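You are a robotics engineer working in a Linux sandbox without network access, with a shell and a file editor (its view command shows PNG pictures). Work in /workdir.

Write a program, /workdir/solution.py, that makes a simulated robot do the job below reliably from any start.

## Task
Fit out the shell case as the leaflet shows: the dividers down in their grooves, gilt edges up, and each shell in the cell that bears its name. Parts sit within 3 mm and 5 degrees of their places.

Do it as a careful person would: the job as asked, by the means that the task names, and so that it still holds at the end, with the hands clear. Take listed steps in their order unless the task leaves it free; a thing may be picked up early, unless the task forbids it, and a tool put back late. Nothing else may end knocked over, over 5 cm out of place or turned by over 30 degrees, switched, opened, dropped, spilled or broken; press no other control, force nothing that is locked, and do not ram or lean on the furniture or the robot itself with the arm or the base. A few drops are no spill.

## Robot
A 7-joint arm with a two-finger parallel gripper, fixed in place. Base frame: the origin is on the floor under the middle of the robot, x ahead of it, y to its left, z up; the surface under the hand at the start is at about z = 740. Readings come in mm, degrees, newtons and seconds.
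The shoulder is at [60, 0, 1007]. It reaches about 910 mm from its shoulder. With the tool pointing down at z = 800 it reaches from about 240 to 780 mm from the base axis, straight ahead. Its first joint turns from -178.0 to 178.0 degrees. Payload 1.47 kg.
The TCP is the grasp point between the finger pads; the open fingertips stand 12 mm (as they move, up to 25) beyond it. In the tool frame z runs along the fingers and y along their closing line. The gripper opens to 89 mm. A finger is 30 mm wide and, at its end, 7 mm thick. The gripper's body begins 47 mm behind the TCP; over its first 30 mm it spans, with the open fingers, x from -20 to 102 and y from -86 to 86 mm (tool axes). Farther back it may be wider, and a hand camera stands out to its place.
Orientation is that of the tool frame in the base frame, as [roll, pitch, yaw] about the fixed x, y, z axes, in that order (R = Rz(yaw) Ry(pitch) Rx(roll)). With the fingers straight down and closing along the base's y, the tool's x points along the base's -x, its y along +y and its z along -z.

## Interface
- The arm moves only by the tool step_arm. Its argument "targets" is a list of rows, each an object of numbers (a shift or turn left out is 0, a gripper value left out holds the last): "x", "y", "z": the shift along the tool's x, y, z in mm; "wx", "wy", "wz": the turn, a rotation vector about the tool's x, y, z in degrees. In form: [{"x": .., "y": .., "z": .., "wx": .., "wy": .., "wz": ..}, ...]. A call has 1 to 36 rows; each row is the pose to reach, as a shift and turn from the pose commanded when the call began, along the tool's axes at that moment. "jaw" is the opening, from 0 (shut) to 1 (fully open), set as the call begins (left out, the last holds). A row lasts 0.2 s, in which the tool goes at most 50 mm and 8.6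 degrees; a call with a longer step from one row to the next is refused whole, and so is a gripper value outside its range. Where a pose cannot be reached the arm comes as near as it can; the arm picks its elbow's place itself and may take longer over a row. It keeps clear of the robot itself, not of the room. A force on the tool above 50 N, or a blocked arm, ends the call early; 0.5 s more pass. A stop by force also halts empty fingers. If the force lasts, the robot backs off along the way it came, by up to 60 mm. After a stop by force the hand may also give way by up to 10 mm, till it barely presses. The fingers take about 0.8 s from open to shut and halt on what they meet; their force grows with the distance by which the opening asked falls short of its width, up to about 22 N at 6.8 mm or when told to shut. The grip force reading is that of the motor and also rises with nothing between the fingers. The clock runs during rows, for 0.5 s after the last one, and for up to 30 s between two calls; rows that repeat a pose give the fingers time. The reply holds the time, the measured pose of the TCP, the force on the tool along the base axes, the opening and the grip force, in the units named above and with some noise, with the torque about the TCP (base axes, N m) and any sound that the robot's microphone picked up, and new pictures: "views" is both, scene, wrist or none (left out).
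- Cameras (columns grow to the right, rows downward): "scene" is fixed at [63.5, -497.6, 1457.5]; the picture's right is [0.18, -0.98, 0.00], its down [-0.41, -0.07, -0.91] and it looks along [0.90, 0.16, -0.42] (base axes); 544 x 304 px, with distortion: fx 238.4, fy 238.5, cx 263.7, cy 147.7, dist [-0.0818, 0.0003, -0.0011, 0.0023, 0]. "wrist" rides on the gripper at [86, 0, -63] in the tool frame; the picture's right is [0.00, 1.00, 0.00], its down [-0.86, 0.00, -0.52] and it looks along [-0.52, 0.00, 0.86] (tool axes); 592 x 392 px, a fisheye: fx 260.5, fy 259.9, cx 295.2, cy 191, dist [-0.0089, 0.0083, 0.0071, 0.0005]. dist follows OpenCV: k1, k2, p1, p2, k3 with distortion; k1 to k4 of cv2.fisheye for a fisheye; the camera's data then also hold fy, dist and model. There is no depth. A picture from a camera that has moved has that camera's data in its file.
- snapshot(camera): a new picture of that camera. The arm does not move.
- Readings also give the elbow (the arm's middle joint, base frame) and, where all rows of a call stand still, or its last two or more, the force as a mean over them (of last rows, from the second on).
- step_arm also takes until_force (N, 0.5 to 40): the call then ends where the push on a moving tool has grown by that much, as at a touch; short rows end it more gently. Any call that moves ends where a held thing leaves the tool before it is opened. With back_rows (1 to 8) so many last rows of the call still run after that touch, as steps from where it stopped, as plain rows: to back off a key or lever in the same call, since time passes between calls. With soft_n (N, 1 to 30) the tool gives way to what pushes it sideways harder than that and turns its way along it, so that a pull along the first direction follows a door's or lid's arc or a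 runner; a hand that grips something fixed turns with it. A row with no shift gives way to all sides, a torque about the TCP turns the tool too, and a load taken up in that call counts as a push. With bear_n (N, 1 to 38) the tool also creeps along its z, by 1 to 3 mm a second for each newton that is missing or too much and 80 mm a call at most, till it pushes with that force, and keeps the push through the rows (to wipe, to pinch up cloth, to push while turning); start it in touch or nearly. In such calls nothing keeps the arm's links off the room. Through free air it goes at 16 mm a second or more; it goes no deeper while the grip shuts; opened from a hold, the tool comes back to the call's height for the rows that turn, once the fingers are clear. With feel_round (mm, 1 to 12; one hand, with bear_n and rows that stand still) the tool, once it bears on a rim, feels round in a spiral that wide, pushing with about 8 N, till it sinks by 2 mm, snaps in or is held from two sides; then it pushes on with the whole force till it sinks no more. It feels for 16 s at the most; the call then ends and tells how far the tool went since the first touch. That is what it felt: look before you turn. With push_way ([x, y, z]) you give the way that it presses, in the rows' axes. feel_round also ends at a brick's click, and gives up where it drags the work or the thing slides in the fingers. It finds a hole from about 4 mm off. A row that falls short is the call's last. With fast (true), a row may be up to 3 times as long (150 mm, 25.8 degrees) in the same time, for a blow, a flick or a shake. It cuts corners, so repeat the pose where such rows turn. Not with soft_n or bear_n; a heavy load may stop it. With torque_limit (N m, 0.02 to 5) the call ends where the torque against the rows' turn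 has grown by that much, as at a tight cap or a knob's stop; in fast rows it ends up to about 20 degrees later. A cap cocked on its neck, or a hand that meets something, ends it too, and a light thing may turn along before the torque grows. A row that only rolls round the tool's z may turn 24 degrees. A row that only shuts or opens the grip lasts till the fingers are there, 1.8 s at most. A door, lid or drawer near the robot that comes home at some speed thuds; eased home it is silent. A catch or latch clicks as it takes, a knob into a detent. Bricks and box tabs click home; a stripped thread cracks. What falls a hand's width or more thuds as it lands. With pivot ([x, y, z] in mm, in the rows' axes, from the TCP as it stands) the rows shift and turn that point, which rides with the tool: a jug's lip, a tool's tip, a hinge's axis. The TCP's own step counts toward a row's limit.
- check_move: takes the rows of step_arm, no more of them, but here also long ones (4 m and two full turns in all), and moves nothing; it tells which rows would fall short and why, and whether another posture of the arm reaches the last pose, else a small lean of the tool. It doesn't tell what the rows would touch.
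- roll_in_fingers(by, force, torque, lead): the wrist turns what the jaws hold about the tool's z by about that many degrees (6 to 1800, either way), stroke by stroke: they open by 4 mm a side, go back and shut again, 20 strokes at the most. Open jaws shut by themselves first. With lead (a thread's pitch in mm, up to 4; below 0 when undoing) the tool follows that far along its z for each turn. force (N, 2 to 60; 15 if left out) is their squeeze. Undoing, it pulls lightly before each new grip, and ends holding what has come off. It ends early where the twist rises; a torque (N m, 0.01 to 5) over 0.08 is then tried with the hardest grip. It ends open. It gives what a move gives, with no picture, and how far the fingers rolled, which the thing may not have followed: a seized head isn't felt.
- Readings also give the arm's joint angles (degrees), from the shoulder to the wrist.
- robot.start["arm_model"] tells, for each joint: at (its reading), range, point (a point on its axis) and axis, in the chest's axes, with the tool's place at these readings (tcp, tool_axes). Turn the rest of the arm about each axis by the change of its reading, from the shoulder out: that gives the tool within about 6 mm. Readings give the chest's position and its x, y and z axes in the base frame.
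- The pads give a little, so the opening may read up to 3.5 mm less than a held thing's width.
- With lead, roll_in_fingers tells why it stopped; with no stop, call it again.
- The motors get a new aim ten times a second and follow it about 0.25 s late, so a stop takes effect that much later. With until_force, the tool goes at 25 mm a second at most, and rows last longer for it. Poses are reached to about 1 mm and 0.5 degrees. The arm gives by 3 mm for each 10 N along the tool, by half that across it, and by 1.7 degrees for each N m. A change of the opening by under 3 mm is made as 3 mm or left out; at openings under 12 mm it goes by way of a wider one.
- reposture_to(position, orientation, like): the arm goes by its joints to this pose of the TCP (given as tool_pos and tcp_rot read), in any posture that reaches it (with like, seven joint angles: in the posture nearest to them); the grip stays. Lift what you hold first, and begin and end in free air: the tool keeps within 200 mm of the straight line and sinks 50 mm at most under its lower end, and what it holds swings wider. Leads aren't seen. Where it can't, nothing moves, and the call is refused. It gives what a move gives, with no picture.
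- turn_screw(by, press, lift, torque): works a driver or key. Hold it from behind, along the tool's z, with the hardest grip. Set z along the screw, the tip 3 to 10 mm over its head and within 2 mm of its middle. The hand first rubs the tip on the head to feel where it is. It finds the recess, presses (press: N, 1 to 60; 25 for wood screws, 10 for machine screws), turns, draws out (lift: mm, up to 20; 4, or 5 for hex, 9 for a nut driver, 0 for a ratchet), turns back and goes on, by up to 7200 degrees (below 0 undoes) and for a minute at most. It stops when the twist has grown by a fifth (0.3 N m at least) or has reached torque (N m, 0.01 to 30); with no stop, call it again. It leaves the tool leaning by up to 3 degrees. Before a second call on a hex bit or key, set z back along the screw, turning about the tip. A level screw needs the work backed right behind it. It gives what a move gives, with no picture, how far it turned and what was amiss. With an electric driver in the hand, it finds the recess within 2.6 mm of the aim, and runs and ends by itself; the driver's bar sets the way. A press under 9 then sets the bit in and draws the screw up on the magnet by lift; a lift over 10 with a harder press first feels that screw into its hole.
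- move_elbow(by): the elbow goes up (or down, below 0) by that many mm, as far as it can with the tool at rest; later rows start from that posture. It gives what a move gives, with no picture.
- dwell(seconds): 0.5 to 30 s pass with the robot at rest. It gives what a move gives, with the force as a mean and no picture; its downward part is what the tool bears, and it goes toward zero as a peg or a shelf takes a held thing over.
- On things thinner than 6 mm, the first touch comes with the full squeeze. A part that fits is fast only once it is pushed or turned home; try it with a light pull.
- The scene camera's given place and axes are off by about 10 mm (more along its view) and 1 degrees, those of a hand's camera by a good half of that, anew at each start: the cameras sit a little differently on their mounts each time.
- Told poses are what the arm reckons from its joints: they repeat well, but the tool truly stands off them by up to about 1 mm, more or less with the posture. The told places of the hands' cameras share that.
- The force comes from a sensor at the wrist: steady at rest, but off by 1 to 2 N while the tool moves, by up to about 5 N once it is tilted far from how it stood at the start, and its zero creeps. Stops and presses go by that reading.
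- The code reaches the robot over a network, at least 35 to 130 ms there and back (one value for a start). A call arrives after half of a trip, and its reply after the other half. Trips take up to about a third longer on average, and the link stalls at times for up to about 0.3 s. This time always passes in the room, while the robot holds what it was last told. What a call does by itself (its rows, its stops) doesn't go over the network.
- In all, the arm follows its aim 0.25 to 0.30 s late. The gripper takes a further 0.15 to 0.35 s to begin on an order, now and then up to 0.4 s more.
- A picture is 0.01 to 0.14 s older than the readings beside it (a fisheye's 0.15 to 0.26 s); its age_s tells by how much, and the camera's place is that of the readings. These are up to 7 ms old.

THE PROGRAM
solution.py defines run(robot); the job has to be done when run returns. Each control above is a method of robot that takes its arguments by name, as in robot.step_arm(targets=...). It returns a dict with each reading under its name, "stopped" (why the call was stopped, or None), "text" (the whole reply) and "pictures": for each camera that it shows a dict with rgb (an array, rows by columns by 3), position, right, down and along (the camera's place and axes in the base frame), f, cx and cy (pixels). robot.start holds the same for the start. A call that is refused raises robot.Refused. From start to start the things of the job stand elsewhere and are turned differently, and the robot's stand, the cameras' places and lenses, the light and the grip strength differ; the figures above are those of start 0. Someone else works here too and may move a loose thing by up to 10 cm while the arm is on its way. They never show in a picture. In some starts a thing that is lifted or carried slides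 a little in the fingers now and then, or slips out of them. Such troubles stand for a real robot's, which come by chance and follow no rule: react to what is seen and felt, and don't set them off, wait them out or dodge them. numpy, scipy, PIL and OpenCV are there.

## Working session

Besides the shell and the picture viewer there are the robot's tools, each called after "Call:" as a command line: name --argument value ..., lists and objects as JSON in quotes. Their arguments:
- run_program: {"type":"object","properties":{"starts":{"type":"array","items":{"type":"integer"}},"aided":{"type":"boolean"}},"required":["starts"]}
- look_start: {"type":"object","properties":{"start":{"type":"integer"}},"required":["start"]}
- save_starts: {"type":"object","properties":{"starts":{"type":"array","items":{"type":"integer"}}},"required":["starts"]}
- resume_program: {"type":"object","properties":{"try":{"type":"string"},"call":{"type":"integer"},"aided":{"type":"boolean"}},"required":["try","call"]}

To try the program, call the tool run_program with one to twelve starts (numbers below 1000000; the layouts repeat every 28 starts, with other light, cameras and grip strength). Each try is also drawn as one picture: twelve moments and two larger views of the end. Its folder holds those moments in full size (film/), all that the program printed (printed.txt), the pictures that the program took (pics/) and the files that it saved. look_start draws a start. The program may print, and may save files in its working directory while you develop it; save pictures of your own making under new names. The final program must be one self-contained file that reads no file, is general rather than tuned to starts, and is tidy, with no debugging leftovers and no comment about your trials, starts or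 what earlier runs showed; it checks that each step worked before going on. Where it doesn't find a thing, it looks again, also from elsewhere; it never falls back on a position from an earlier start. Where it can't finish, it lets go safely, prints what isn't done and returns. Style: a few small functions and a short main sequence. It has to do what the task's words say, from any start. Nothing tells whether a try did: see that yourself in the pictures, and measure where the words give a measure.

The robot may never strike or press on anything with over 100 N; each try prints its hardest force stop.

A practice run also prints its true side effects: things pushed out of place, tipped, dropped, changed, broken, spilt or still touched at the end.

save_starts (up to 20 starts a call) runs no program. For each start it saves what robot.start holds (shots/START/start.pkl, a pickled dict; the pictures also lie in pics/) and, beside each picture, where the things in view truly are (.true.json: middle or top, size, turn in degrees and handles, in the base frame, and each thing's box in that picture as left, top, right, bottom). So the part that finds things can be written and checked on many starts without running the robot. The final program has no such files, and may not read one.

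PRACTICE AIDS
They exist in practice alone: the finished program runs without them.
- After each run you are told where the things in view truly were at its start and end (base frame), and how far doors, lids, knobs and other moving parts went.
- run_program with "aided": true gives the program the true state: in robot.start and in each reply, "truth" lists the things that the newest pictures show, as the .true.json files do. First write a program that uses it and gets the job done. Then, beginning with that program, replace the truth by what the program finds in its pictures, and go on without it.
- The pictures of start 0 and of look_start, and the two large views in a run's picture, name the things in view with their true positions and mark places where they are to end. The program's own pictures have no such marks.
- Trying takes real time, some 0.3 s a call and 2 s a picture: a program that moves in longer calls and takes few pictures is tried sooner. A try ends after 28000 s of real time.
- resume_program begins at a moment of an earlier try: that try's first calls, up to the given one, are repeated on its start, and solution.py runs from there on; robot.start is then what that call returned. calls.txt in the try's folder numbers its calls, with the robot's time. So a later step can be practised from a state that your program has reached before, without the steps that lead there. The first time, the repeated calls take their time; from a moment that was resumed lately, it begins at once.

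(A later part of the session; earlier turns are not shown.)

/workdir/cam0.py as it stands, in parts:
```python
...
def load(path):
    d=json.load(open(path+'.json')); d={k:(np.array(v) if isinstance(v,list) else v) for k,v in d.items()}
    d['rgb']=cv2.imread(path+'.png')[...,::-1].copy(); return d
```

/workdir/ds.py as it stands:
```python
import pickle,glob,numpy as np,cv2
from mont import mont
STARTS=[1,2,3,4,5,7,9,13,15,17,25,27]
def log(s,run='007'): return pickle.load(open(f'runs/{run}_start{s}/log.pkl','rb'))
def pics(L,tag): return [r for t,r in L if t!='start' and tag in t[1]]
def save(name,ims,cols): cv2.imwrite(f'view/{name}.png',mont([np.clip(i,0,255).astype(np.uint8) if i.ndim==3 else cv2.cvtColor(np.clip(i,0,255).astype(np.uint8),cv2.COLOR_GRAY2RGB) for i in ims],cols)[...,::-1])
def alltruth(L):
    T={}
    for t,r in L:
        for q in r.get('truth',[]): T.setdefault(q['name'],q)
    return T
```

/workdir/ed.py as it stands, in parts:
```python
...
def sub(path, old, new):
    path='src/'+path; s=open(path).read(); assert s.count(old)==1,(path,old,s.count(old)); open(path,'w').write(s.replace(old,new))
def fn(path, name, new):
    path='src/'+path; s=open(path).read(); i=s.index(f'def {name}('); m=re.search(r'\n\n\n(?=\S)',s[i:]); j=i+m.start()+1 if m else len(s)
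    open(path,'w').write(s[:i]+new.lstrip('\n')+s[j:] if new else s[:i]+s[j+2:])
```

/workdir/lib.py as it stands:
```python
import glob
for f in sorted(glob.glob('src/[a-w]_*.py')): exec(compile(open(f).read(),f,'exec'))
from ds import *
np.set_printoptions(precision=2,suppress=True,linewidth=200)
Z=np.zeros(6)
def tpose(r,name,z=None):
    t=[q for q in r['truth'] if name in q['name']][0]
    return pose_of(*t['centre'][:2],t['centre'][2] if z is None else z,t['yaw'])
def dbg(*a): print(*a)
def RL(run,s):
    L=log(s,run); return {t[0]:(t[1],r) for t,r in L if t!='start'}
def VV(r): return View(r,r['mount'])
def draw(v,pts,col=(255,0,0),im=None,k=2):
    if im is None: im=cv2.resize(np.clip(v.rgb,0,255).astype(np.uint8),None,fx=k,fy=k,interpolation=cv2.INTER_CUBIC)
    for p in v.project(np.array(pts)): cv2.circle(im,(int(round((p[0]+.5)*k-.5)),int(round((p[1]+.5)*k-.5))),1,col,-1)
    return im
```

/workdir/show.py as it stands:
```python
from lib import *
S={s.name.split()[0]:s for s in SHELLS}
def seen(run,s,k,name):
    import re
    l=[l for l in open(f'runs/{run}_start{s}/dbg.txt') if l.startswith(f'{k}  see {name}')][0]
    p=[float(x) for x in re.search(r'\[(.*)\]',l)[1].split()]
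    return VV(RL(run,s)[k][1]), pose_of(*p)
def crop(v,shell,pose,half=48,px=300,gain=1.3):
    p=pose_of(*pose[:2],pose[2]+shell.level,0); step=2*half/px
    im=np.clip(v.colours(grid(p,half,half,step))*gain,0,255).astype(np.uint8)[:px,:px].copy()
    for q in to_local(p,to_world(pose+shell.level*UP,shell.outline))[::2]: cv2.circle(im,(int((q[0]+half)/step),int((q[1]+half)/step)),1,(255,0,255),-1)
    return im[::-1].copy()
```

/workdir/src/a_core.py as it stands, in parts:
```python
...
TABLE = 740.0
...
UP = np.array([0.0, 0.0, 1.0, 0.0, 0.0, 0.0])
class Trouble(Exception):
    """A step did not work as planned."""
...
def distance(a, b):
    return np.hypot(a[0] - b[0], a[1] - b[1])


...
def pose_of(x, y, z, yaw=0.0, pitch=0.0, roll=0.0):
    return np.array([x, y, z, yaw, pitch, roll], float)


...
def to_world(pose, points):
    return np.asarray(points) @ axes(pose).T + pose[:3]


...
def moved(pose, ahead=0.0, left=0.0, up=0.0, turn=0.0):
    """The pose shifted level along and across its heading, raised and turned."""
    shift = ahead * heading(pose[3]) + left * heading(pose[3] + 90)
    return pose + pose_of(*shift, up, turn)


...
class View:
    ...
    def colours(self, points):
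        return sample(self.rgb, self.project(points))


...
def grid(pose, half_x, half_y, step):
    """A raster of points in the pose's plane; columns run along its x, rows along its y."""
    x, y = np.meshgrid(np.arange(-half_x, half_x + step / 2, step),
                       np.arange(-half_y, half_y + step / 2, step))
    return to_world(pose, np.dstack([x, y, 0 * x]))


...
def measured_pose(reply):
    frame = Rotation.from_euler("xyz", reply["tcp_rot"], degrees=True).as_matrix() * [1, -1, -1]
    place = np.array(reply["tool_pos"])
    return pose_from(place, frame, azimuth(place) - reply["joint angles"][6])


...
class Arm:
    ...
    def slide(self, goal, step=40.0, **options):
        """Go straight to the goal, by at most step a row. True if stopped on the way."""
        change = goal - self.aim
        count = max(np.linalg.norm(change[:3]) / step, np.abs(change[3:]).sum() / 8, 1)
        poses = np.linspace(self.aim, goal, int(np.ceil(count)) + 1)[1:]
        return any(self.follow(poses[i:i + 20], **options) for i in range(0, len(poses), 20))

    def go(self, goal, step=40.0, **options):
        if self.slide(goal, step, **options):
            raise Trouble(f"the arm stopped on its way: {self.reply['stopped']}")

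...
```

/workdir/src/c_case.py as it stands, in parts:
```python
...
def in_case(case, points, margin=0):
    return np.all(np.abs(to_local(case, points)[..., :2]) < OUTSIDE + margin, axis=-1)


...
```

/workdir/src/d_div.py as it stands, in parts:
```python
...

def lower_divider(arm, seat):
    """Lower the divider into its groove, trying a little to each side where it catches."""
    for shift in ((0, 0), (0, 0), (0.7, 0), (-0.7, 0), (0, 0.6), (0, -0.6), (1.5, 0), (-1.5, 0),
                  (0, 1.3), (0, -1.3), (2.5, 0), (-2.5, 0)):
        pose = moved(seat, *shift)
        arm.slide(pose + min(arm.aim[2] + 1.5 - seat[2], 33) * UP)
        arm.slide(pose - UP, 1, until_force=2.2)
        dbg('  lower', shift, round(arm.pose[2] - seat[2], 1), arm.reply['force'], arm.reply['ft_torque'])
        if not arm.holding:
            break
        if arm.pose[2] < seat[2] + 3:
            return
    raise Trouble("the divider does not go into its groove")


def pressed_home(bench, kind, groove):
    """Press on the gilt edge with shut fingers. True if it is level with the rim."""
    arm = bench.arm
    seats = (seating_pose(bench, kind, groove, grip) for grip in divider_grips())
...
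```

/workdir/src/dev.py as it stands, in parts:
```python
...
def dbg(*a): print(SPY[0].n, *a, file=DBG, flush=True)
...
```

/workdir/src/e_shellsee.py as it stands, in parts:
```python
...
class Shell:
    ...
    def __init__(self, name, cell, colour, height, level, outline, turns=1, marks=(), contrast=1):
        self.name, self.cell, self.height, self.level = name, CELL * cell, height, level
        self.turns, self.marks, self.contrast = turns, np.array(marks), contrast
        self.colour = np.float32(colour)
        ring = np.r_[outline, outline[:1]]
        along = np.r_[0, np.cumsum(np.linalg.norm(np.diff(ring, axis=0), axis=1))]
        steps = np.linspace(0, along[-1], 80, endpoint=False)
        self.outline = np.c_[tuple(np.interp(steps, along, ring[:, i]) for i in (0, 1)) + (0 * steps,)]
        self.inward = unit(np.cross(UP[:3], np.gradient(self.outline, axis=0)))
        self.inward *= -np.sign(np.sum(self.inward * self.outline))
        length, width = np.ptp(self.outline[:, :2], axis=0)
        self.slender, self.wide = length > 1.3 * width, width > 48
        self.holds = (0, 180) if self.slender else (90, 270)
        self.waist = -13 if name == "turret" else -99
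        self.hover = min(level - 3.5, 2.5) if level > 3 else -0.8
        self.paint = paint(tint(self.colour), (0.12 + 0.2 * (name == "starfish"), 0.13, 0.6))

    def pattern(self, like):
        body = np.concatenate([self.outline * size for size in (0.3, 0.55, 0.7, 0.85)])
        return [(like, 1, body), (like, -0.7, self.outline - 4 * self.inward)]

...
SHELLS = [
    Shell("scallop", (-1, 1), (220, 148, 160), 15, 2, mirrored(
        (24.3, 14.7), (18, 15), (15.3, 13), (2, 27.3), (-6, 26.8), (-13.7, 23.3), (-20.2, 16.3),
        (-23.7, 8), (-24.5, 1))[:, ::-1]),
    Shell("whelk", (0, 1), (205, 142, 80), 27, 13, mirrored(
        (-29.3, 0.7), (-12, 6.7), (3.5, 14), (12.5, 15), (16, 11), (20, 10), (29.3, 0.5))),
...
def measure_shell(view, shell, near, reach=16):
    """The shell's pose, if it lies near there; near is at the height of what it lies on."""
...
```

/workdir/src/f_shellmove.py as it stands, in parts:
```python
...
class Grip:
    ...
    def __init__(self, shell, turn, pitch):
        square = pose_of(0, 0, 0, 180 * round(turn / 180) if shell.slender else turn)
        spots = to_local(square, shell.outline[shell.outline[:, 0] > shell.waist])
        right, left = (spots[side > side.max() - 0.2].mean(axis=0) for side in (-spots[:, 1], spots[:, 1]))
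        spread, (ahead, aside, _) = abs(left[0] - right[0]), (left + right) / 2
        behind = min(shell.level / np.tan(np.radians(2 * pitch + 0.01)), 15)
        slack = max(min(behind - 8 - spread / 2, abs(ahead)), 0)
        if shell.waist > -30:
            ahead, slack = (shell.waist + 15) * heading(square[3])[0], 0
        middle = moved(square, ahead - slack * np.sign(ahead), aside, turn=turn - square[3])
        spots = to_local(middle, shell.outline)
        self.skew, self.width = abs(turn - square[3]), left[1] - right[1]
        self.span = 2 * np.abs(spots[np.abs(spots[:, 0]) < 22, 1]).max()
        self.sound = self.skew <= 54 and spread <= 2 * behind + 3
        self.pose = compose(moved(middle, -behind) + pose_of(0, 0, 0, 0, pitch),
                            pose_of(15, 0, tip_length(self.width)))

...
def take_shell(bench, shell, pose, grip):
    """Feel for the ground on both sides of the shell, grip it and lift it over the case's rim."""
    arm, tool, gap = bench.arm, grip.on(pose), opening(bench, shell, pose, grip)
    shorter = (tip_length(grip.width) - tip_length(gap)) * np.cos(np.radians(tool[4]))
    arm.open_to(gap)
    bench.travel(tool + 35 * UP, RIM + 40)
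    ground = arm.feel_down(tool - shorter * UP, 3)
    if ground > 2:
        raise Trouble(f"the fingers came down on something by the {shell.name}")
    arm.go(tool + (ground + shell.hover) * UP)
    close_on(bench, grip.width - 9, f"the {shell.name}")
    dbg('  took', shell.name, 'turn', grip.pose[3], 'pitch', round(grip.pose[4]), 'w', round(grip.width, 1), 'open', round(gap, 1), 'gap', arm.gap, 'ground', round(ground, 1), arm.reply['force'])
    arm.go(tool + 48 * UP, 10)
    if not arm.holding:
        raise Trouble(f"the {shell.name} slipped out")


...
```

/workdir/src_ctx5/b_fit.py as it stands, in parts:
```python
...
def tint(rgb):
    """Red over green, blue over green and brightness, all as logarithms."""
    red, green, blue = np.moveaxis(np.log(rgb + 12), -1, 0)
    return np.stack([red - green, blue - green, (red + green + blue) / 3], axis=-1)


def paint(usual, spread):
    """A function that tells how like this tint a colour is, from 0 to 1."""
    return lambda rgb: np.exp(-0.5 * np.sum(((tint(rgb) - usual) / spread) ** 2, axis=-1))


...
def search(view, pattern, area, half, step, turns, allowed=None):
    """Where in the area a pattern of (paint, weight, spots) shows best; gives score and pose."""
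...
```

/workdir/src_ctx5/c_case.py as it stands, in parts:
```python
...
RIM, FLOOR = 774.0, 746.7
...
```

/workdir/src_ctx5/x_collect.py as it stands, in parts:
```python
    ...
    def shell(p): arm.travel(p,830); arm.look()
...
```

```bash
cd /workdir && python - <<'E'
from ed import *
sub('e_shellsee.py',"        self.hover = min(level - 3.5, 2.5) if level > 3 else -0.8\n","")
sub('f_shellmove.py',"arm.go(tool + (ground + shell.hover) * UP)","arm.go(tool + (ground - 0.3) * UP)")
sub('f_shellmove.py','''        right, left = (spots[side > side.max() - 0.2].mean(axis=0) for side in (-spots[:, 1], spots[:, 1]))
''','''        touches = [spots[side > side.max() - 0.2] for side in (-spots[:, 1], spots[:, 1])]
        forked = any(np.diff(np.sort(touch[:, 0])).max(initial=0) > 10 for touch in touches)
        right, left = (touch.mean(axis=0) for touch in touches)
''')
sub('f_shellmove.py',"self.sound = self.skew <= 54 and spread <= 2 * behind + 3","self.sound = self.skew <= 54 and spread <= 2 * behind + 3 and not (forked and pitch)")
fn('d_div.py','lower_divider','''
def lower_divider(arm, seat):
    """Lower the divider into its groove, trying a little to each side where it catches."""
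    for shift in ((0, 0), (0, 0.6), (0, -0.6), (0.7, 0), (-0.7, 0), (0, 0), (0, 1.3), (0, -1.3),
                  (1.5, 0), (-1.5, 0), (2.5, 0), (-2.5, 0)):
        pose = moved(seat, *shift)
        arm.slide(pose + min(arm.aim[2] + 2.5 - seat[2], 33) * UP)
        arm.slide(pose - UP, 1, until_force=2.2)
        if 2 < arm.pose[2] - seat[2] < 20:
            dbg('  push', round(arm.pose[2] - seat[2], 1))
            arm.slide(pose - UP, 1, until_force=7)
        dbg('  lower', shift, round(arm.pose[2] - seat[2], 1), arm.reply['force'], arm.reply['ft_torque'])
        if not arm.holding:
            break
        if arm.pose[2] < seat[2] + 5:
            return
    raise Trouble("the divider does not go into its groove")
''')
E
cat src/x_tumble.py; sed -n 1,60p src/x_flip.py; cat runs/026_start0/dbg.txt | head -60
```

```text
def truth(arm, name):
    t = [q for q in arm.reply['truth'] if name in q['name']]
    return t[0] if t else None

def about(centre, yaw, pitch, gap, depth=6):
    return compose(pose_of(*centre, yaw, pitch), pose_of(0, 0, tip_length(gap) - depth))

def run(robot):
    bench = Bench(robot); arm = bench.arm
    T = {q['name']: q for q in robot.start['truth']}
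    get_bearings(bench)
    rng = np.random.default_rng(0)
    for shell in [SHELLS[k] for k in (3,1,7,8,5,6,2,4,0)]:
        t = [v for k, v in T.items() if shell.name in k][0]; out = []
        home = np.array([560., -100])
        for i in range(6):
            try:
                c = np.array(t['centre']); width = t['size'][1]
                up = t['tilt'] > 100
                c[2] = TABLE + (shell.height - shell.level if up else max(shell.level, 5))
                yaw = azimuth(c) + wrap(t['yaw'] - azimuth(c), 180)
                p1 = -25 * (i % 3 == 2) * (not up)
                a = about(c, yaw, p1 if distance(c, SHOULDER) < 680 else 30, width)
                a = a + max(0.3 - (to_world(a, hand_points(width))[:, 2].min() - TABLE), 0) * UP
                arm.open_to(width + 14)
                bench.travel(a + 40 * UP, RIM + 40)
                arm.slide(a, 3, until_force=3)
                arm.open_to(width - 9)
                if arm.holding:
                    b = about(np.r_[home, TABLE + 55], azimuth(home) + 60, a[4] + (0, 45, 80)[i % 3] * (1 if a[4] < 5 else 0), width)
                    bench.travel(b, b[2])
                    way = heading(rng.uniform(0, 360))
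                    arm.follow([b + pose_of(*way * 25 * k, 0) for k in (1, 2, 3)], jaw=(width + 10) / 89)
                    near = pose_of(*home, 0)
                else: near = pose_of(*c); withdraw(arm)
                arm.open_to(FULL_GAP)
                bench.look_down(near, 260); t = truth(arm, shell.name)
                bench.look_down(pose_of(*t['centre']), 170); t = truth(arm, shell.name)
                out.append((i, t['tilt'], round(distance(t['centre'], near)), arm.robot.n))
            except (Trouble, TypeError) as e: out.append(str(e)[:30]); break
        print(shell.name, out)
        if t:
            try:
                c = np.array(t['centre']); c[2] = TABLE + 8; width = t['size'][1]
                a = about(c, azimuth(c) + wrap(t['yaw'] - azimuth(c), 180), 0, width)
                arm.open_to(width + 14); bench.travel(a + 40 * UP, RIM + 40); arm.slide(a, 3, until_force=3); arm.open_to(width - 9)
                k = SHELLS.index(shell); case = pose_of(*T['shell case']['centre'], T['shell case']['yaw'])
                b = np.r_[moved(case, (k % 3 - 1) * 75, (k // 3 - 1) * 62)[:2], a[2] + 30, case[3] + wrap(a[3] - case[3], 180), 0, 0]
                bench.travel(b, RIM + 45); arm.open_to(width + 5); withdraw(arm)
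            except Trouble as e: print(e)

def truth(arm, name):
    t = [q for q in arm.reply['truth'] if name in q['name']]
    return t[0] if t else None

def show(bench, name, near):
    bench.arm.open_to(FULL_GAP)
    bench.look_down(near, 170)
    t = truth(bench.arm, name)
    print('  truth', t['centre'], t['yaw'], t['tilt'])
    return t

def peek(arm, shell, what):
    arm.follow([arm.aim] * 2, views='wrist'); t = truth(arm, shell.name); print('  ' + what, t and (t['centre'], t['tilt']), arm.gap, arm.reply['grip_force'])

def about(centre, yaw, pitch, gap, depth=6):
    return compose(pose_of(*centre, yaw, pitch), pose_of(0, 0, tip_length(gap) - depth))

def flip(bench, shell, t, press, under, spot, p1=-30, p2=55, roll=22):
    arm = bench.arm
    width = max(t['size'][:2])
    up = t['tilt'] > 90
    centre = np.r_[t['centre'][:2], TABLE + (shell.height - shell.level if up else shell.level + 6)]
    yaw = azimuth(spot) - 70
    a, b = about(centre, yaw, p1, width), about(np.r_[spot, TABLE + width / 2], yaw, p2, width)
    low = lambda p: (to_world(p, hand_points(width))[:, 2].min() - TABLE).round(1)
    a = a + max(1.5 - low(a), 0) * UP
    arm.open_to(width + 10)
    bench.travel(a + 40 * UP, RIM + 60)
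    arm.slide(a, 3, until_force=3)
    arm.open_to(width - under)
    print('press', press, 'under', under, 'grip', arm.gap, arm.reply['grip_force'], (arm.pose - a)[:3])
    arm.slide(a + 40 * UP, 10)
    arm.slide(b + 25 * UP)
    rest = arm.force
    h = arm.feel_down(b, 6)
    peek(arm, shell, 'stood')
    way = (np.array([0, 0, -1.0]) @ tool_axes(arm.aim)).tolist()
    start = arm.aim
    arm.follow([start] * 5, bear_n=press, push_way=way)
    print('  pressed', (arm.pose - start)[:3], arm.force - rest, arm.reply['stopped'])
    start = arm.aim = arm.pose
    arm.follow([moved(start, -d) for d in np.linspace(0, roll, 12)], bear_n=press, push_way=way)
    print('  rolled', relative(start * [1, 1, 1, 1, 0, 0], arm.pose)[:3], arm.force - rest, arm.reply['stopped'])
    arm.aim = arm.pose
    peek(arm, shell, 'held')
    arm.open_to(width + 8)
    arm.slide(arm.aim + 50 * UP)

def run(robot):
    bench = Bench(robot); arm = bench.arm
    shell = [s for s in SHELLS if 'moon' in s.name][0]
    let_go(bench)
    t = show(bench, 'moon', arm.pose)
    for press, under in ((6, 1.5), (10, 2.5), (14, 4), (24, 9), (32, 9)):
        flip(bench, shell, t, press, under, np.array([570., -40]))
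        t = show(bench, 'moon', pose_of(570, -40, 0))
```

```bash
cd /workdir && cat runs/026_start0/printed.txt | cut -c1-400 | head -20; cat > t.py <<'E'
from show import *
R=RL('026',0); ims=[]; seenk=set()
def rawcrop(v,c,z,half=42,px=170):
    step=2*half/px
    return np.clip(v.colours(grid(pose_of(*c[:2],z,0),half,half,step))*1.25,0,255).astype(np.uint8)[:px,:px][::-1].copy()
for k,(st,r) in R.items():
    v=VV(r)
    if abs(v.position[2]-TABLE-170)>8: continue
    for q in r['truth']:
        n=[n for n in S if n in q['name']]
        if n and distance(q['centre'],v.position)<8 and (n[0],q['tilt']//10) not in seenk:
            seenk.add((n[0],q['tilt']//10))
            im=rawcrop(v,q['centre'],TABLE+12); cv2.putText(im,f"{n[0]} {q['tilt']} c{k}",(2,12),0,0.42,(255,255,255),1); ims.append((n[0],q['tilt'],im))
ims.sort(key=lambda t:t[:2]); print(len(ims)); save('a',[i for *_,i in ims],7)
E
python t.py
```

```text
cowrie [(0, 0, 48, 61), (1, 0, 104, 80), (2, 0, 0, 95), (3, 0, 0, 112), (4, 0, 0, 127), (5, 0, 0, 142)]
whelk [(0, 90, 97, 169), (1, 132, 82, 188), (2, 90, 58, 208), (3, 132, 103, 225), (4, 132, 26, 245), (5, 0, 69, 264)]
urchin [(0, 0, 32, 292), (1, 0, 21, 314), (2, 180, 24, 333), (3, 180, 51, 350), (4, 0, 96, 369), (5, 180, 83, 388)]
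olive [(0, 90, 59, 419), (1, 56, 42, 438), (2, 135, 61, 457), (3, 0, 132, 474), (4, 0, 27, 496), (5, 178, 89, 516)]
moon snail [(0, 0, 28, 545), (1, 159, 43, 564), (2, 0, 132, 585), (3, 0, 44, 602), (4, 0, 129, 622), (5, 180, 50, 641)]
turret [(0, 90, 34, 668), (1, 90, 81, 687), (2, 134, 44, 708), (3, 90, 18, 725), (4, 90, 12, 744), (5, 0, 54, 764)]
cockle [(0, 0, 3, 791), (1, 0, 4, 808), 'the arm stopped on its way: st']
starfish [(0, 0, 41, 847), (1, 0, 52, 866), (2, 0, 0, 881), (3, 157, 165, 899), (4, 157, 1, 914), (5, 157, 1, 929)]
scallop [(0, 0, 33, 962), 'the arm stopped on its way: st']
21
```

View /workdir/view/a.png

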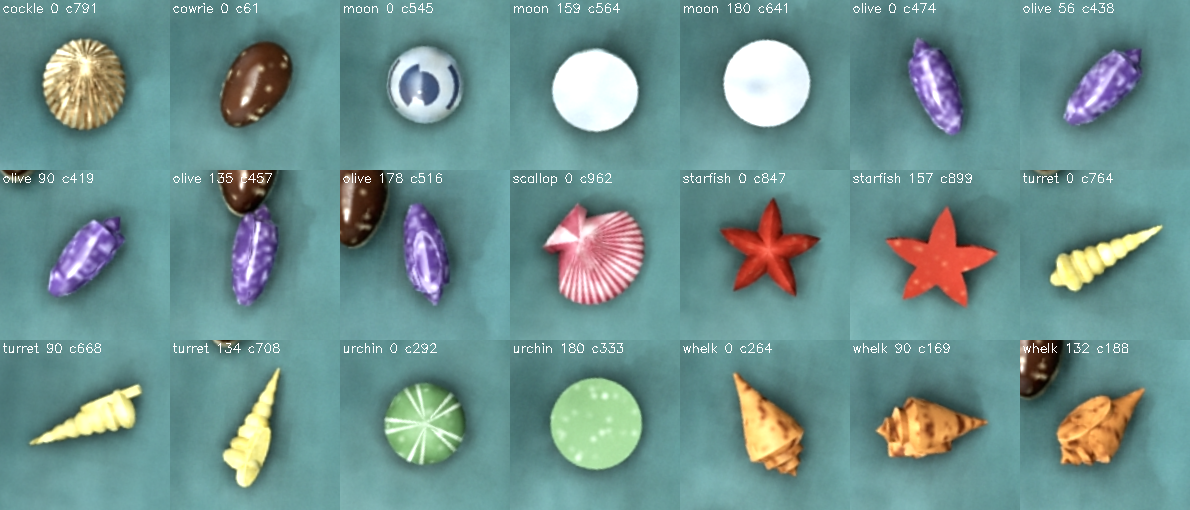

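```bash
cd /workdir && cat > t.py <<'E'
from show import *
ims=[]
def rawcrop(v,c,z,half=60,px=230):
    step=2*half/px
    return np.clip(v.colours(grid(pose_of(*c[:2],z,0),half,half,step))*1.25,0,255).astype(np.uint8)[:px,:px][::-1].copy()
for run,s,k0,n in (('027',122,310,'cowrie'),('027',128,300,'cowrie'),('027',116,513,'cowrie'),('027',116,411,'scallop'),('027',116,1400,'scallop'),('027',120,496,'moon'),('018',12,536,'cockle'),('018',2,330,'cowrie'),('018',6,607,'starfish'),('018',5,587,'moon')):
    R=RL(run,s); best=None
    for k,(st,r) in R.items():
        if not k0<k<k0+120: continue
        q=[q for q in r.get('truth') or [] if n in q['name']]
        v=VV(r)
        if q: c=q[0]['centre']; t=q[0]['tilt']
        elif run=='018':
            import pickle
            ST=pickle.load(open(f'runs/{run}_start{s}/states.pkl','rb')); c=[x for m,x in ST[k0+2]['shells'].items() if n in m][0][:3]; t='?'
            if s in (5,2,6): c=[measured_pose(r)[0],measured_pose(r)[1],0] if 0 else c
        else: continue
        d=distance(c,v.position)+abs(v.position[2]-TABLE-170)*.5+(k-k0)*0.1
        if best is None or d<best[0]: best=(d,v,c,t,k)
    if best is None: continue
    d,v,c,t,k=best
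    im=rawcrop(v,c,TABLE+22); cv2.putText(im,f"{s} {n} {t} c{k} z{c[2]:.0f}",(2,12),0,0.42,(255,255,255),1); ims.append(im)
save('a',ims,5)
E
python t.py
```

```text
(no output)
```

View /workdir/view/a.png

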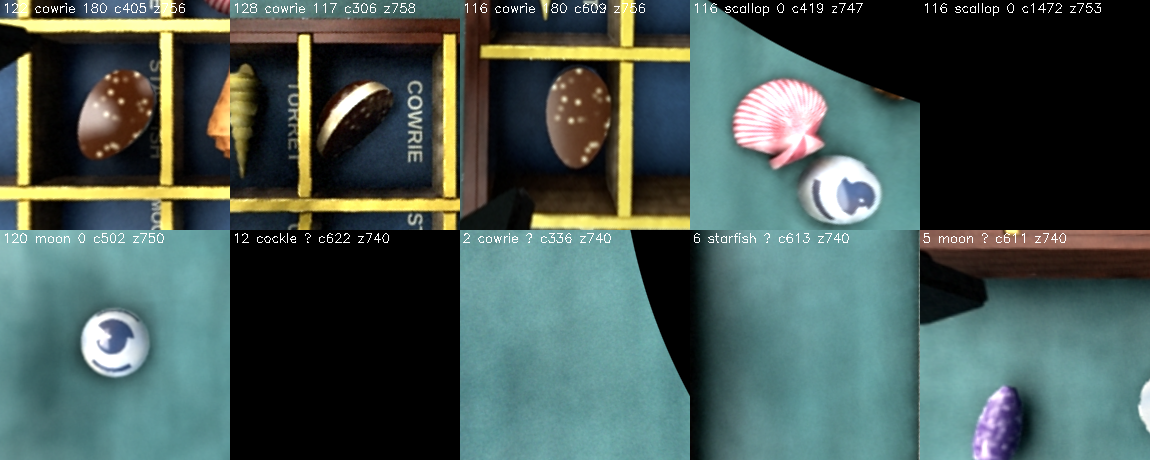

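```bash
cd /workdir && cat > mkviews.py <<'E'
from show import *
import glob,pickle,sys
D=[]
for d in sorted(glob.glob('runs/027_start*'))+['runs/026_start0']:
    run,s=d[5:8],int(d.split('start')[1]); R=RL(run,s); last={}
    for k,(st,r) in R.items():
        v=VV(r)
        if abs(v.position[2]-TABLE-170)>8: continue
        c=[q for q in r['truth'] if 'shell case' in q['name']]
        for q in r['truth']:
            n=[n for n in S if n in q['name']]
            if n and distance(q['centre'],v.position)<(25 if q['tilt']<10 else 40):
                key=(n[0],tuple(np.round(np.array(q['centre'])/8)),q['tilt']//10)
                if key in last: continue
                last[key]=1
                case=pose_of(*c[0]['centre'][:2],RIM,c[0]['yaw']) if c else None
                D.append((run,s,k,n[0],q,case,{x:r[x] for x in ('pictures','tool_pos','tcp_rot','joint angles','finger_gap','mount')}))
pickle.dump(D,open('topviews.pkl','wb')); print(len(D))
E
python mkviews.py; cat > t.py <<'E'
from show import *
import pickle,collections
D=pickle.load(open('topviews.pkl','rb'))
def settle(view, shell, solid, pose):
    soft = cv2.GaussianBlur(solid(view.colours(grid(pose, 44, 44, 0.5))), (0, 0), 2.6)
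    def misses(change):
        places = (to_world(pose_of(*change[:2], 0, change[2]), shell.outline*(1+change[3]/25))[:, 1::-1] + 44) * 2
        return np.r_[ndimage.map_coordinates(soft, places.T, order=1) - 0.6, change / 50]
    best = optimize.least_squares(misses, np.zeros(4), loss="cauchy", f_scale=0.12)
    global SIZE; SIZE=1+best.x[3]/25
    return (np.abs(best.fun[:-4]) < 0.17).mean(), moved(pose, *best.x[:2], turn=best.x[2])
import lib; lib.settle=settle
out=collections.defaultdict(list)
for run,s,k,n,q,case,r in D:
    v=VV(r); sh=S[n]; inside=case is not None and in_case(case,np.array(q['centre']))
    sc,share,p=measure_shell(v,sh,pose_of(*q['centre'][:2],FLOOR if inside else TABLE))
    if q['tilt']<5: out[n,bool(inside)].append((sc,share,SIZE))
    else: print(run,s,k,n,'in' if inside else '',q['tilt'],'z',q['centre'][2],np.round([sc,share,SIZE],2),round(distance(p,q['centre']),1))
for k in sorted(out):
    A=np.array(out[k]); print(k,len(A),'score',A[:,0].min().round(2),'share',np.percentile(A[:,1],[0,10,50]),'size',np.percentile(A[:,2],[0,50,100]).round(3)*100)
E
python t.py
```

```text
189
027 116 733 cowrie in 180 z 756.0 [0.3  0.5  0.85] 7.3
027 128 306 cowrie in 117 z 758.0 [0.11 0.62 0.86] 5.7
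026 0 169 whelk  90 z 750.0 [0.61 0.69 0.96] 1.3
026 0 188 whelk  132 z 749.0 [0.61 0.62 0.95] 0.9
026 0 208 whelk  90 z 750.0 [0.65 0.72 0.97] 0.5
026 0 225 whelk  132 z 749.0 [0.62 0.64 0.97] 0.4
026 0 245 whelk  132 z 749.0 [0.66 0.62 0.96] 0.5
026 0 333 urchin  180 z 751.0 [0.87 1.   1.12] 0.6
026 0 350 urchin  180 z 751.0 [0.85 1.   1.12] 0.6
026 0 388 urchin  180 z 751.0 [0.87 1.   1.12] 0.5
026 0 419 olive  90 z 750.0 [0.6  0.92 0.99] 0.6
026 0 438 olive  56 z 751.0 [0.55 0.92 1.  ] 0.6
026 0 457 olive  135 z 750.0 [0.53 0.9  1.  ] 0.9
026 0 516 olive  178 z 749.0 [0.54 0.96 0.99] 0.2
026 0 564 moon  159 z 750.0 [0.8  0.88 1.1 ] 3.4
026 0 641 moon  180 z 750.0 [0.69 1.   1.14] 0.9
026 0 668 turret  90 z 746.0 [0.62 0.74 0.97] 0.9
026 0 687 turret  90 z 746.0 [0.69 0.76 0.98] 0.5
026 0 708 turret  134 z 746.0 [0.77 0.66 0.96] 1.0
026 0 725 turret  90 z 746.0 [0.77 0.74 0.97] 0.3
026 0 744 turret  90 z 746.0 [0.76 0.74 0.97] 0.6
026 0 899 starfish  157 z 747.0 [0.68 0.65 1.06] 4.2
026 0 914 starfish  157 z 747.0 [0.63 0.65 1.07] 4.6
('cockle', False) 8 score 0.71 share [1. 1. 1.] size [ 98.7  99.4 100.4]
('cockle', True) 7 score 0.34 share [0.78 0.82 0.85] size [ 98.7  99.3 100.1]
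('cowrie', False) 8 score 0.36 share [0.91 0.92 0.99] size [ 96.6  98.1 100.5]
('cowrie', True) 15 score 0.26 share [0.79 0.89 0.96] size [95.4 97.  98. ]
('moon', False) 13 score 0.63 share [0.85 0.88 0.91] size [96.4 97.7 99. ]
('moon', True) 7 score 0.49 share [0.75 0.76 0.91] size [93.9 96.2 97.6]
('olive', False) 9 score 0.47 share [0.94 0.95 0.97] size [ 98.2  99.5 101.2]
('olive', True) 7 score 0.38 share [0.96 0.96 0.99] size [95.9 98.6 99.3]
('scallop', False) 10 score 0.5 share [0.94 0.94 0.96] size [100.5 101.3 102. ]
('scallop', True) 10 score 0.23 share [0.75 0.77 0.87] size [100.5 101.4 102. ]
('starfish', False) 10 score 0.39 share [0.93 0.94 0.94] size [101.7 102.9 104.3]
('starfish', True) 10 score 0.25 share [0.85 0.85 0.88] size [100.3 101.5 102.4]
('turret', False) 8 score 0.5 share [0.96 0.97 0.99] size [ 97.7  98.8 101.7]
('turret', True) 11 score 0.48 share [0.97 0.99 1.  ] size [96.5 97.7 99.1]
('urchin', False) 11 score 0.53 share [1. 1. 1.] size [97.6 98.8 99.8]
('urchin', True) 7 score 0.48 share [0.86 0.86 0.89] size [97.1 97.8 98.2]
('whelk', False) 8 score 0.29 share [0.91 0.94 0.99] size [ 98.9 100.3 101.7]
('whelk', True) 7 score 0.46 share [0.91 0.93 0.96] size [ 99.7 100.9 101.7]
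```

```bash
cd /workdir && cat > t.py <<'E'
from show import *
import pickle,collections
D=pickle.load(open('topviews.pkl','rb'))
out=collections.defaultdict(list); M=collections.defaultdict(list)
for run,s,k,n,q,case,r in D:
    v=VV(r); sh=S[n]; inside=bool(case is not None and in_case(case,np.array(q['centre'])))
    body=v.colours(grid(pose_of(*q['centre']),6,6,0.5)).reshape(-1,3)
    key=(n,inside,q['tilt']>100 and n in('cowrie','moon','urchin','starfish'))
    out[key].append(tint(body.mean(0)))
    sc=np.array([o.paint(body.mean(0)) for o in SHELLS]); i=SHELLS.index(sh)
    M[key].append((sc[i],np.delete(sc,i).max()))
for k in sorted(out):
    A=np.array(out[k]); m=np.array(M[k]); print(k,len(A),'nominal',tint(S[k[0]].colour),'mean',A.mean(0),'sd',A.std(0),'own min',m[:,0].min().round(2),'worst ratio',(m[:,0]/m[:,1]).min().round(2))
E
python t.py
```

```text
('cockle', False, False) 8 nominal [ 0.09 -0.27  5.02] mean [ 0.1  -0.26  5.03] sd [0.02 0.03 0.1 ] own min 0.85 worst ratio 1.89
('cockle', True, False) 7 nominal [ 0.09 -0.27  5.02] mean [ 0.15 -0.31  4.96] sd [0.04 0.03 0.16] own min 0.4 worst ratio 1.6
('cowrie', False, False) 8 nominal [ 0.36 -0.22  4.29] mean [ 0.27 -0.18  4.61] sd [0.05 0.03 0.11] own min 0.36 worst ratio 1.16
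('cowrie', True, False) 15 nominal [ 0.36 -0.22  4.29] mean [ 0.23 -0.17  4.52] sd [0.04 0.02 0.07] own min 0.17 worst ratio 0.4
('cowrie', True, True) 2 nominal [ 0.36 -0.22  4.29] mean [ 0.23 -0.25  4.53] sd [0.17 0.13 0.28] own min 0.02 worst ratio 0.05
('moon', False, False) 13 nominal [-0.09  0.07  5.23] mean [-0.1   0.15  4.97] sd [0.02 0.03 0.14] own min 0.53 worst ratio 77.69
('moon', False, True) 2 nominal [-0.09  0.07  5.23] mean [-0.05  0.02  5.38] sd [0.   0.   0.02] own min 0.85 worst ratio 26.11
('moon', True, False) 7 nominal [-0.09  0.07  5.23] mean [-0.1   0.14  4.9 ] sd [0.03 0.03 0.13] own min 0.38 worst ratio 114.13
('olive', False, False) 13 nominal [0.18 0.46 4.93] mean [0.12 0.34 5.07] sd [0.02 0.04 0.08] own min 0.31 worst ratio 3.7
('olive', True, False) 7 nominal [0.18 0.46 4.93] mean [0.12 0.32 4.95] sd [0.02 0.03 0.07] own min 0.3 worst ratio 4.34
('scallop', False, False) 10 nominal [0.37 0.07 5.22] mean [0.44 0.08 5.07] sd [0.05 0.01 0.1 ] own min 0.25 worst ratio 24.3
('scallop', True, False) 10 nominal [0.37 0.07 5.22] mean [0.59 0.09 4.92] sd [0.05 0.02 0.08] own min 0.07 worst ratio 4.18
('starfish', False, False) 10 nominal [ 1.13 -0.2   4.3 ] mean [ 1.15 -0.27  4.37] sd [0.12 0.02 0.1 ] own min 0.53 worst ratio 474585.7
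('starfish', False, True) 2 nominal [ 1.13 -0.2   4.3 ] mean [ 0.9  -0.23  4.6 ] sd [0.01 0.   0.02] own min 0.65 worst ratio 14813.58
('starfish', True, False) 10 nominal [ 1.13 -0.2   4.3 ] mean [ 1.12 -0.25  4.09] sd [0.07 0.02 0.11] own min 0.71 worst ratio 2504074.55
('turret', False, False) 13 nominal [ 0.03 -0.43  5.24] mean [ 0.03 -0.4   5.24] sd [0.03 0.04 0.08] own min 0.65 worst ratio 1.09
('turret', True, False) 11 nominal [ 0.03 -0.43  5.24] mean [ 0.03 -0.44  4.91] sd [0.02 0.04 0.03] own min 0.71 worst ratio 1.33
('urchin', False, False) 11 nominal [-0.22 -0.27  5.05] mean [-0.19 -0.25  5.16] sd [0.01 0.03 0.05] own min 0.81 worst ratio 9.14
('urchin', False, True) 3 nominal [-0.22 -0.27  5.05] mean [-0.24 -0.3   5.06] sd [0.   0.01 0.01] own min 0.96 worst ratio 22.39
('urchin', True, False) 7 nominal [-0.22 -0.27  5.05] mean [-0.19 -0.24  5.1 ] sd [0.02 0.03 0.06] own min 0.67 worst ratio 6.32
('whelk', False, False) 13 nominal [ 0.34 -0.52  4.98] mean [ 0.35 -0.56  4.92] sd [0.09 0.06 0.16] own min 0.21 worst ratio 0.36
('whelk', True, False) 7 nominal [ 0.34 -0.52  4.98] mean [ 0.35 -0.52  5.04] sd [0.06 0.04 0.08] own min 0.52 worst ratio 1.95
```

```bash
cd /workdir && cat > t.py <<'E'
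from show import *
import pickle,collections,time
D=pickle.load(open('topviews.pkl','rb'))
M=collections.defaultdict(list); t0=time.time()
for run,s,k,n,q,case,r in D:
    v=VV(r); sh=S[n]; inside=bool(case is not None and in_case(case,np.array(q['centre'])))
    near=pose_of(*q['centre'][:2],FLOOR if inside else TABLE)
    sc=np.array([search(v,o.pattern(o.paint),near+o.level*UP,(8,8),2,range(0,360,15))[0] for o in SHELLS]); i=SHELLS.index(sh)
    o=sc.copy(); o[i]=0
    M[n,inside,q['tilt']>40].append((sc[i],o.max(),o.argmax()))
print((time.time()-t0)/len(D))
for k in sorted(M):
    m=np.array(M[k]); j=(m[:,0]/m[:,1]).argmin(); print(k,len(m),'own min',m[:,0].min().round(2),'other max',m[:,1].max().round(2),'worst ratio',(m[j,0]/m[j,1]).round(2),SHELLS[int(m[j,2])].name)
E
python t.py
```

```text
0.10124379491049146
('cockle', False, False) 8 own min 0.71 other max 0.28 worst ratio 2.68 turret
('cockle', True, False) 7 own min 0.34 other max 0.23 worst ratio 1.81 whelk
('cowrie', False, False) 8 own min 0.36 other max 0.13 worst ratio 3.64 cockle
('cowrie', True, False) 15 own min 0.26 other max 0.12 worst ratio 2.79 moon snail
('cowrie', True, True) 2 own min 0.11 other max 0.13 worst ratio 0.88 cockle
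('moon', False, False) 13 own min 0.63 other max 0.03 worst ratio 22.81 cockle
('moon', False, True) 2 own min 0.69 other max 0.05 worst ratio 13.81 cockle
('moon', True, False) 7 own min 0.49 other max 0.03 worst ratio 18.45 cockle
('olive', False, False) 9 own min 0.47 other max 0.09 worst ratio 5.26 moon snail
('olive', False, True) 4 own min 0.53 other max 0.06 worst ratio 8.68 moon snail
('olive', True, False) 7 own min 0.38 other max 0.09 worst ratio 4.25 moon snail
('scallop', False, False) 10 own min 0.5 other max 0.03 worst ratio 23.32 cowrie
('scallop', True, False) 10 own min 0.23 other max 0.05 worst ratio 5.54 starfish
('starfish', False, False) 10 own min 0.39 other max 0.04 worst ratio 15.72 cowrie
('starfish', False, True) 2 own min 0.63 other max 0.04 worst ratio 17.58 cowrie
('starfish', True, False) 10 own min 0.25 other max 0.02 worst ratio 20.61 moon snail
('turret', False, False) 8 own min 0.5 other max 0.21 worst ratio 3.15 cockle
('turret', False, True) 5 own min 0.62 other max 0.23 worst ratio 2.74 cockle
('turret', True, False) 11 own min 0.47 other max 0.17 worst ratio 3.65 cockle
('urchin', False, False) 11 own min 0.53 other max 0.05 worst ratio 10.7 moon snail
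('urchin', False, True) 3 own min 0.85 other max 0.03 worst ratio 29.83 turret
('urchin', True, False) 7 own min 0.48 other max 0.07 worst ratio 8.55 moon snail
('whelk', False, False) 8 own min 0.29 other max 0.41 worst ratio 0.81 turret
('whelk', False, True) 5 own min 0.61 other max 0.13 worst ratio 4.67 turret
('whelk', True, False) 7 own min 0.46 other max 0.25 worst ratio 2.27 turret
```

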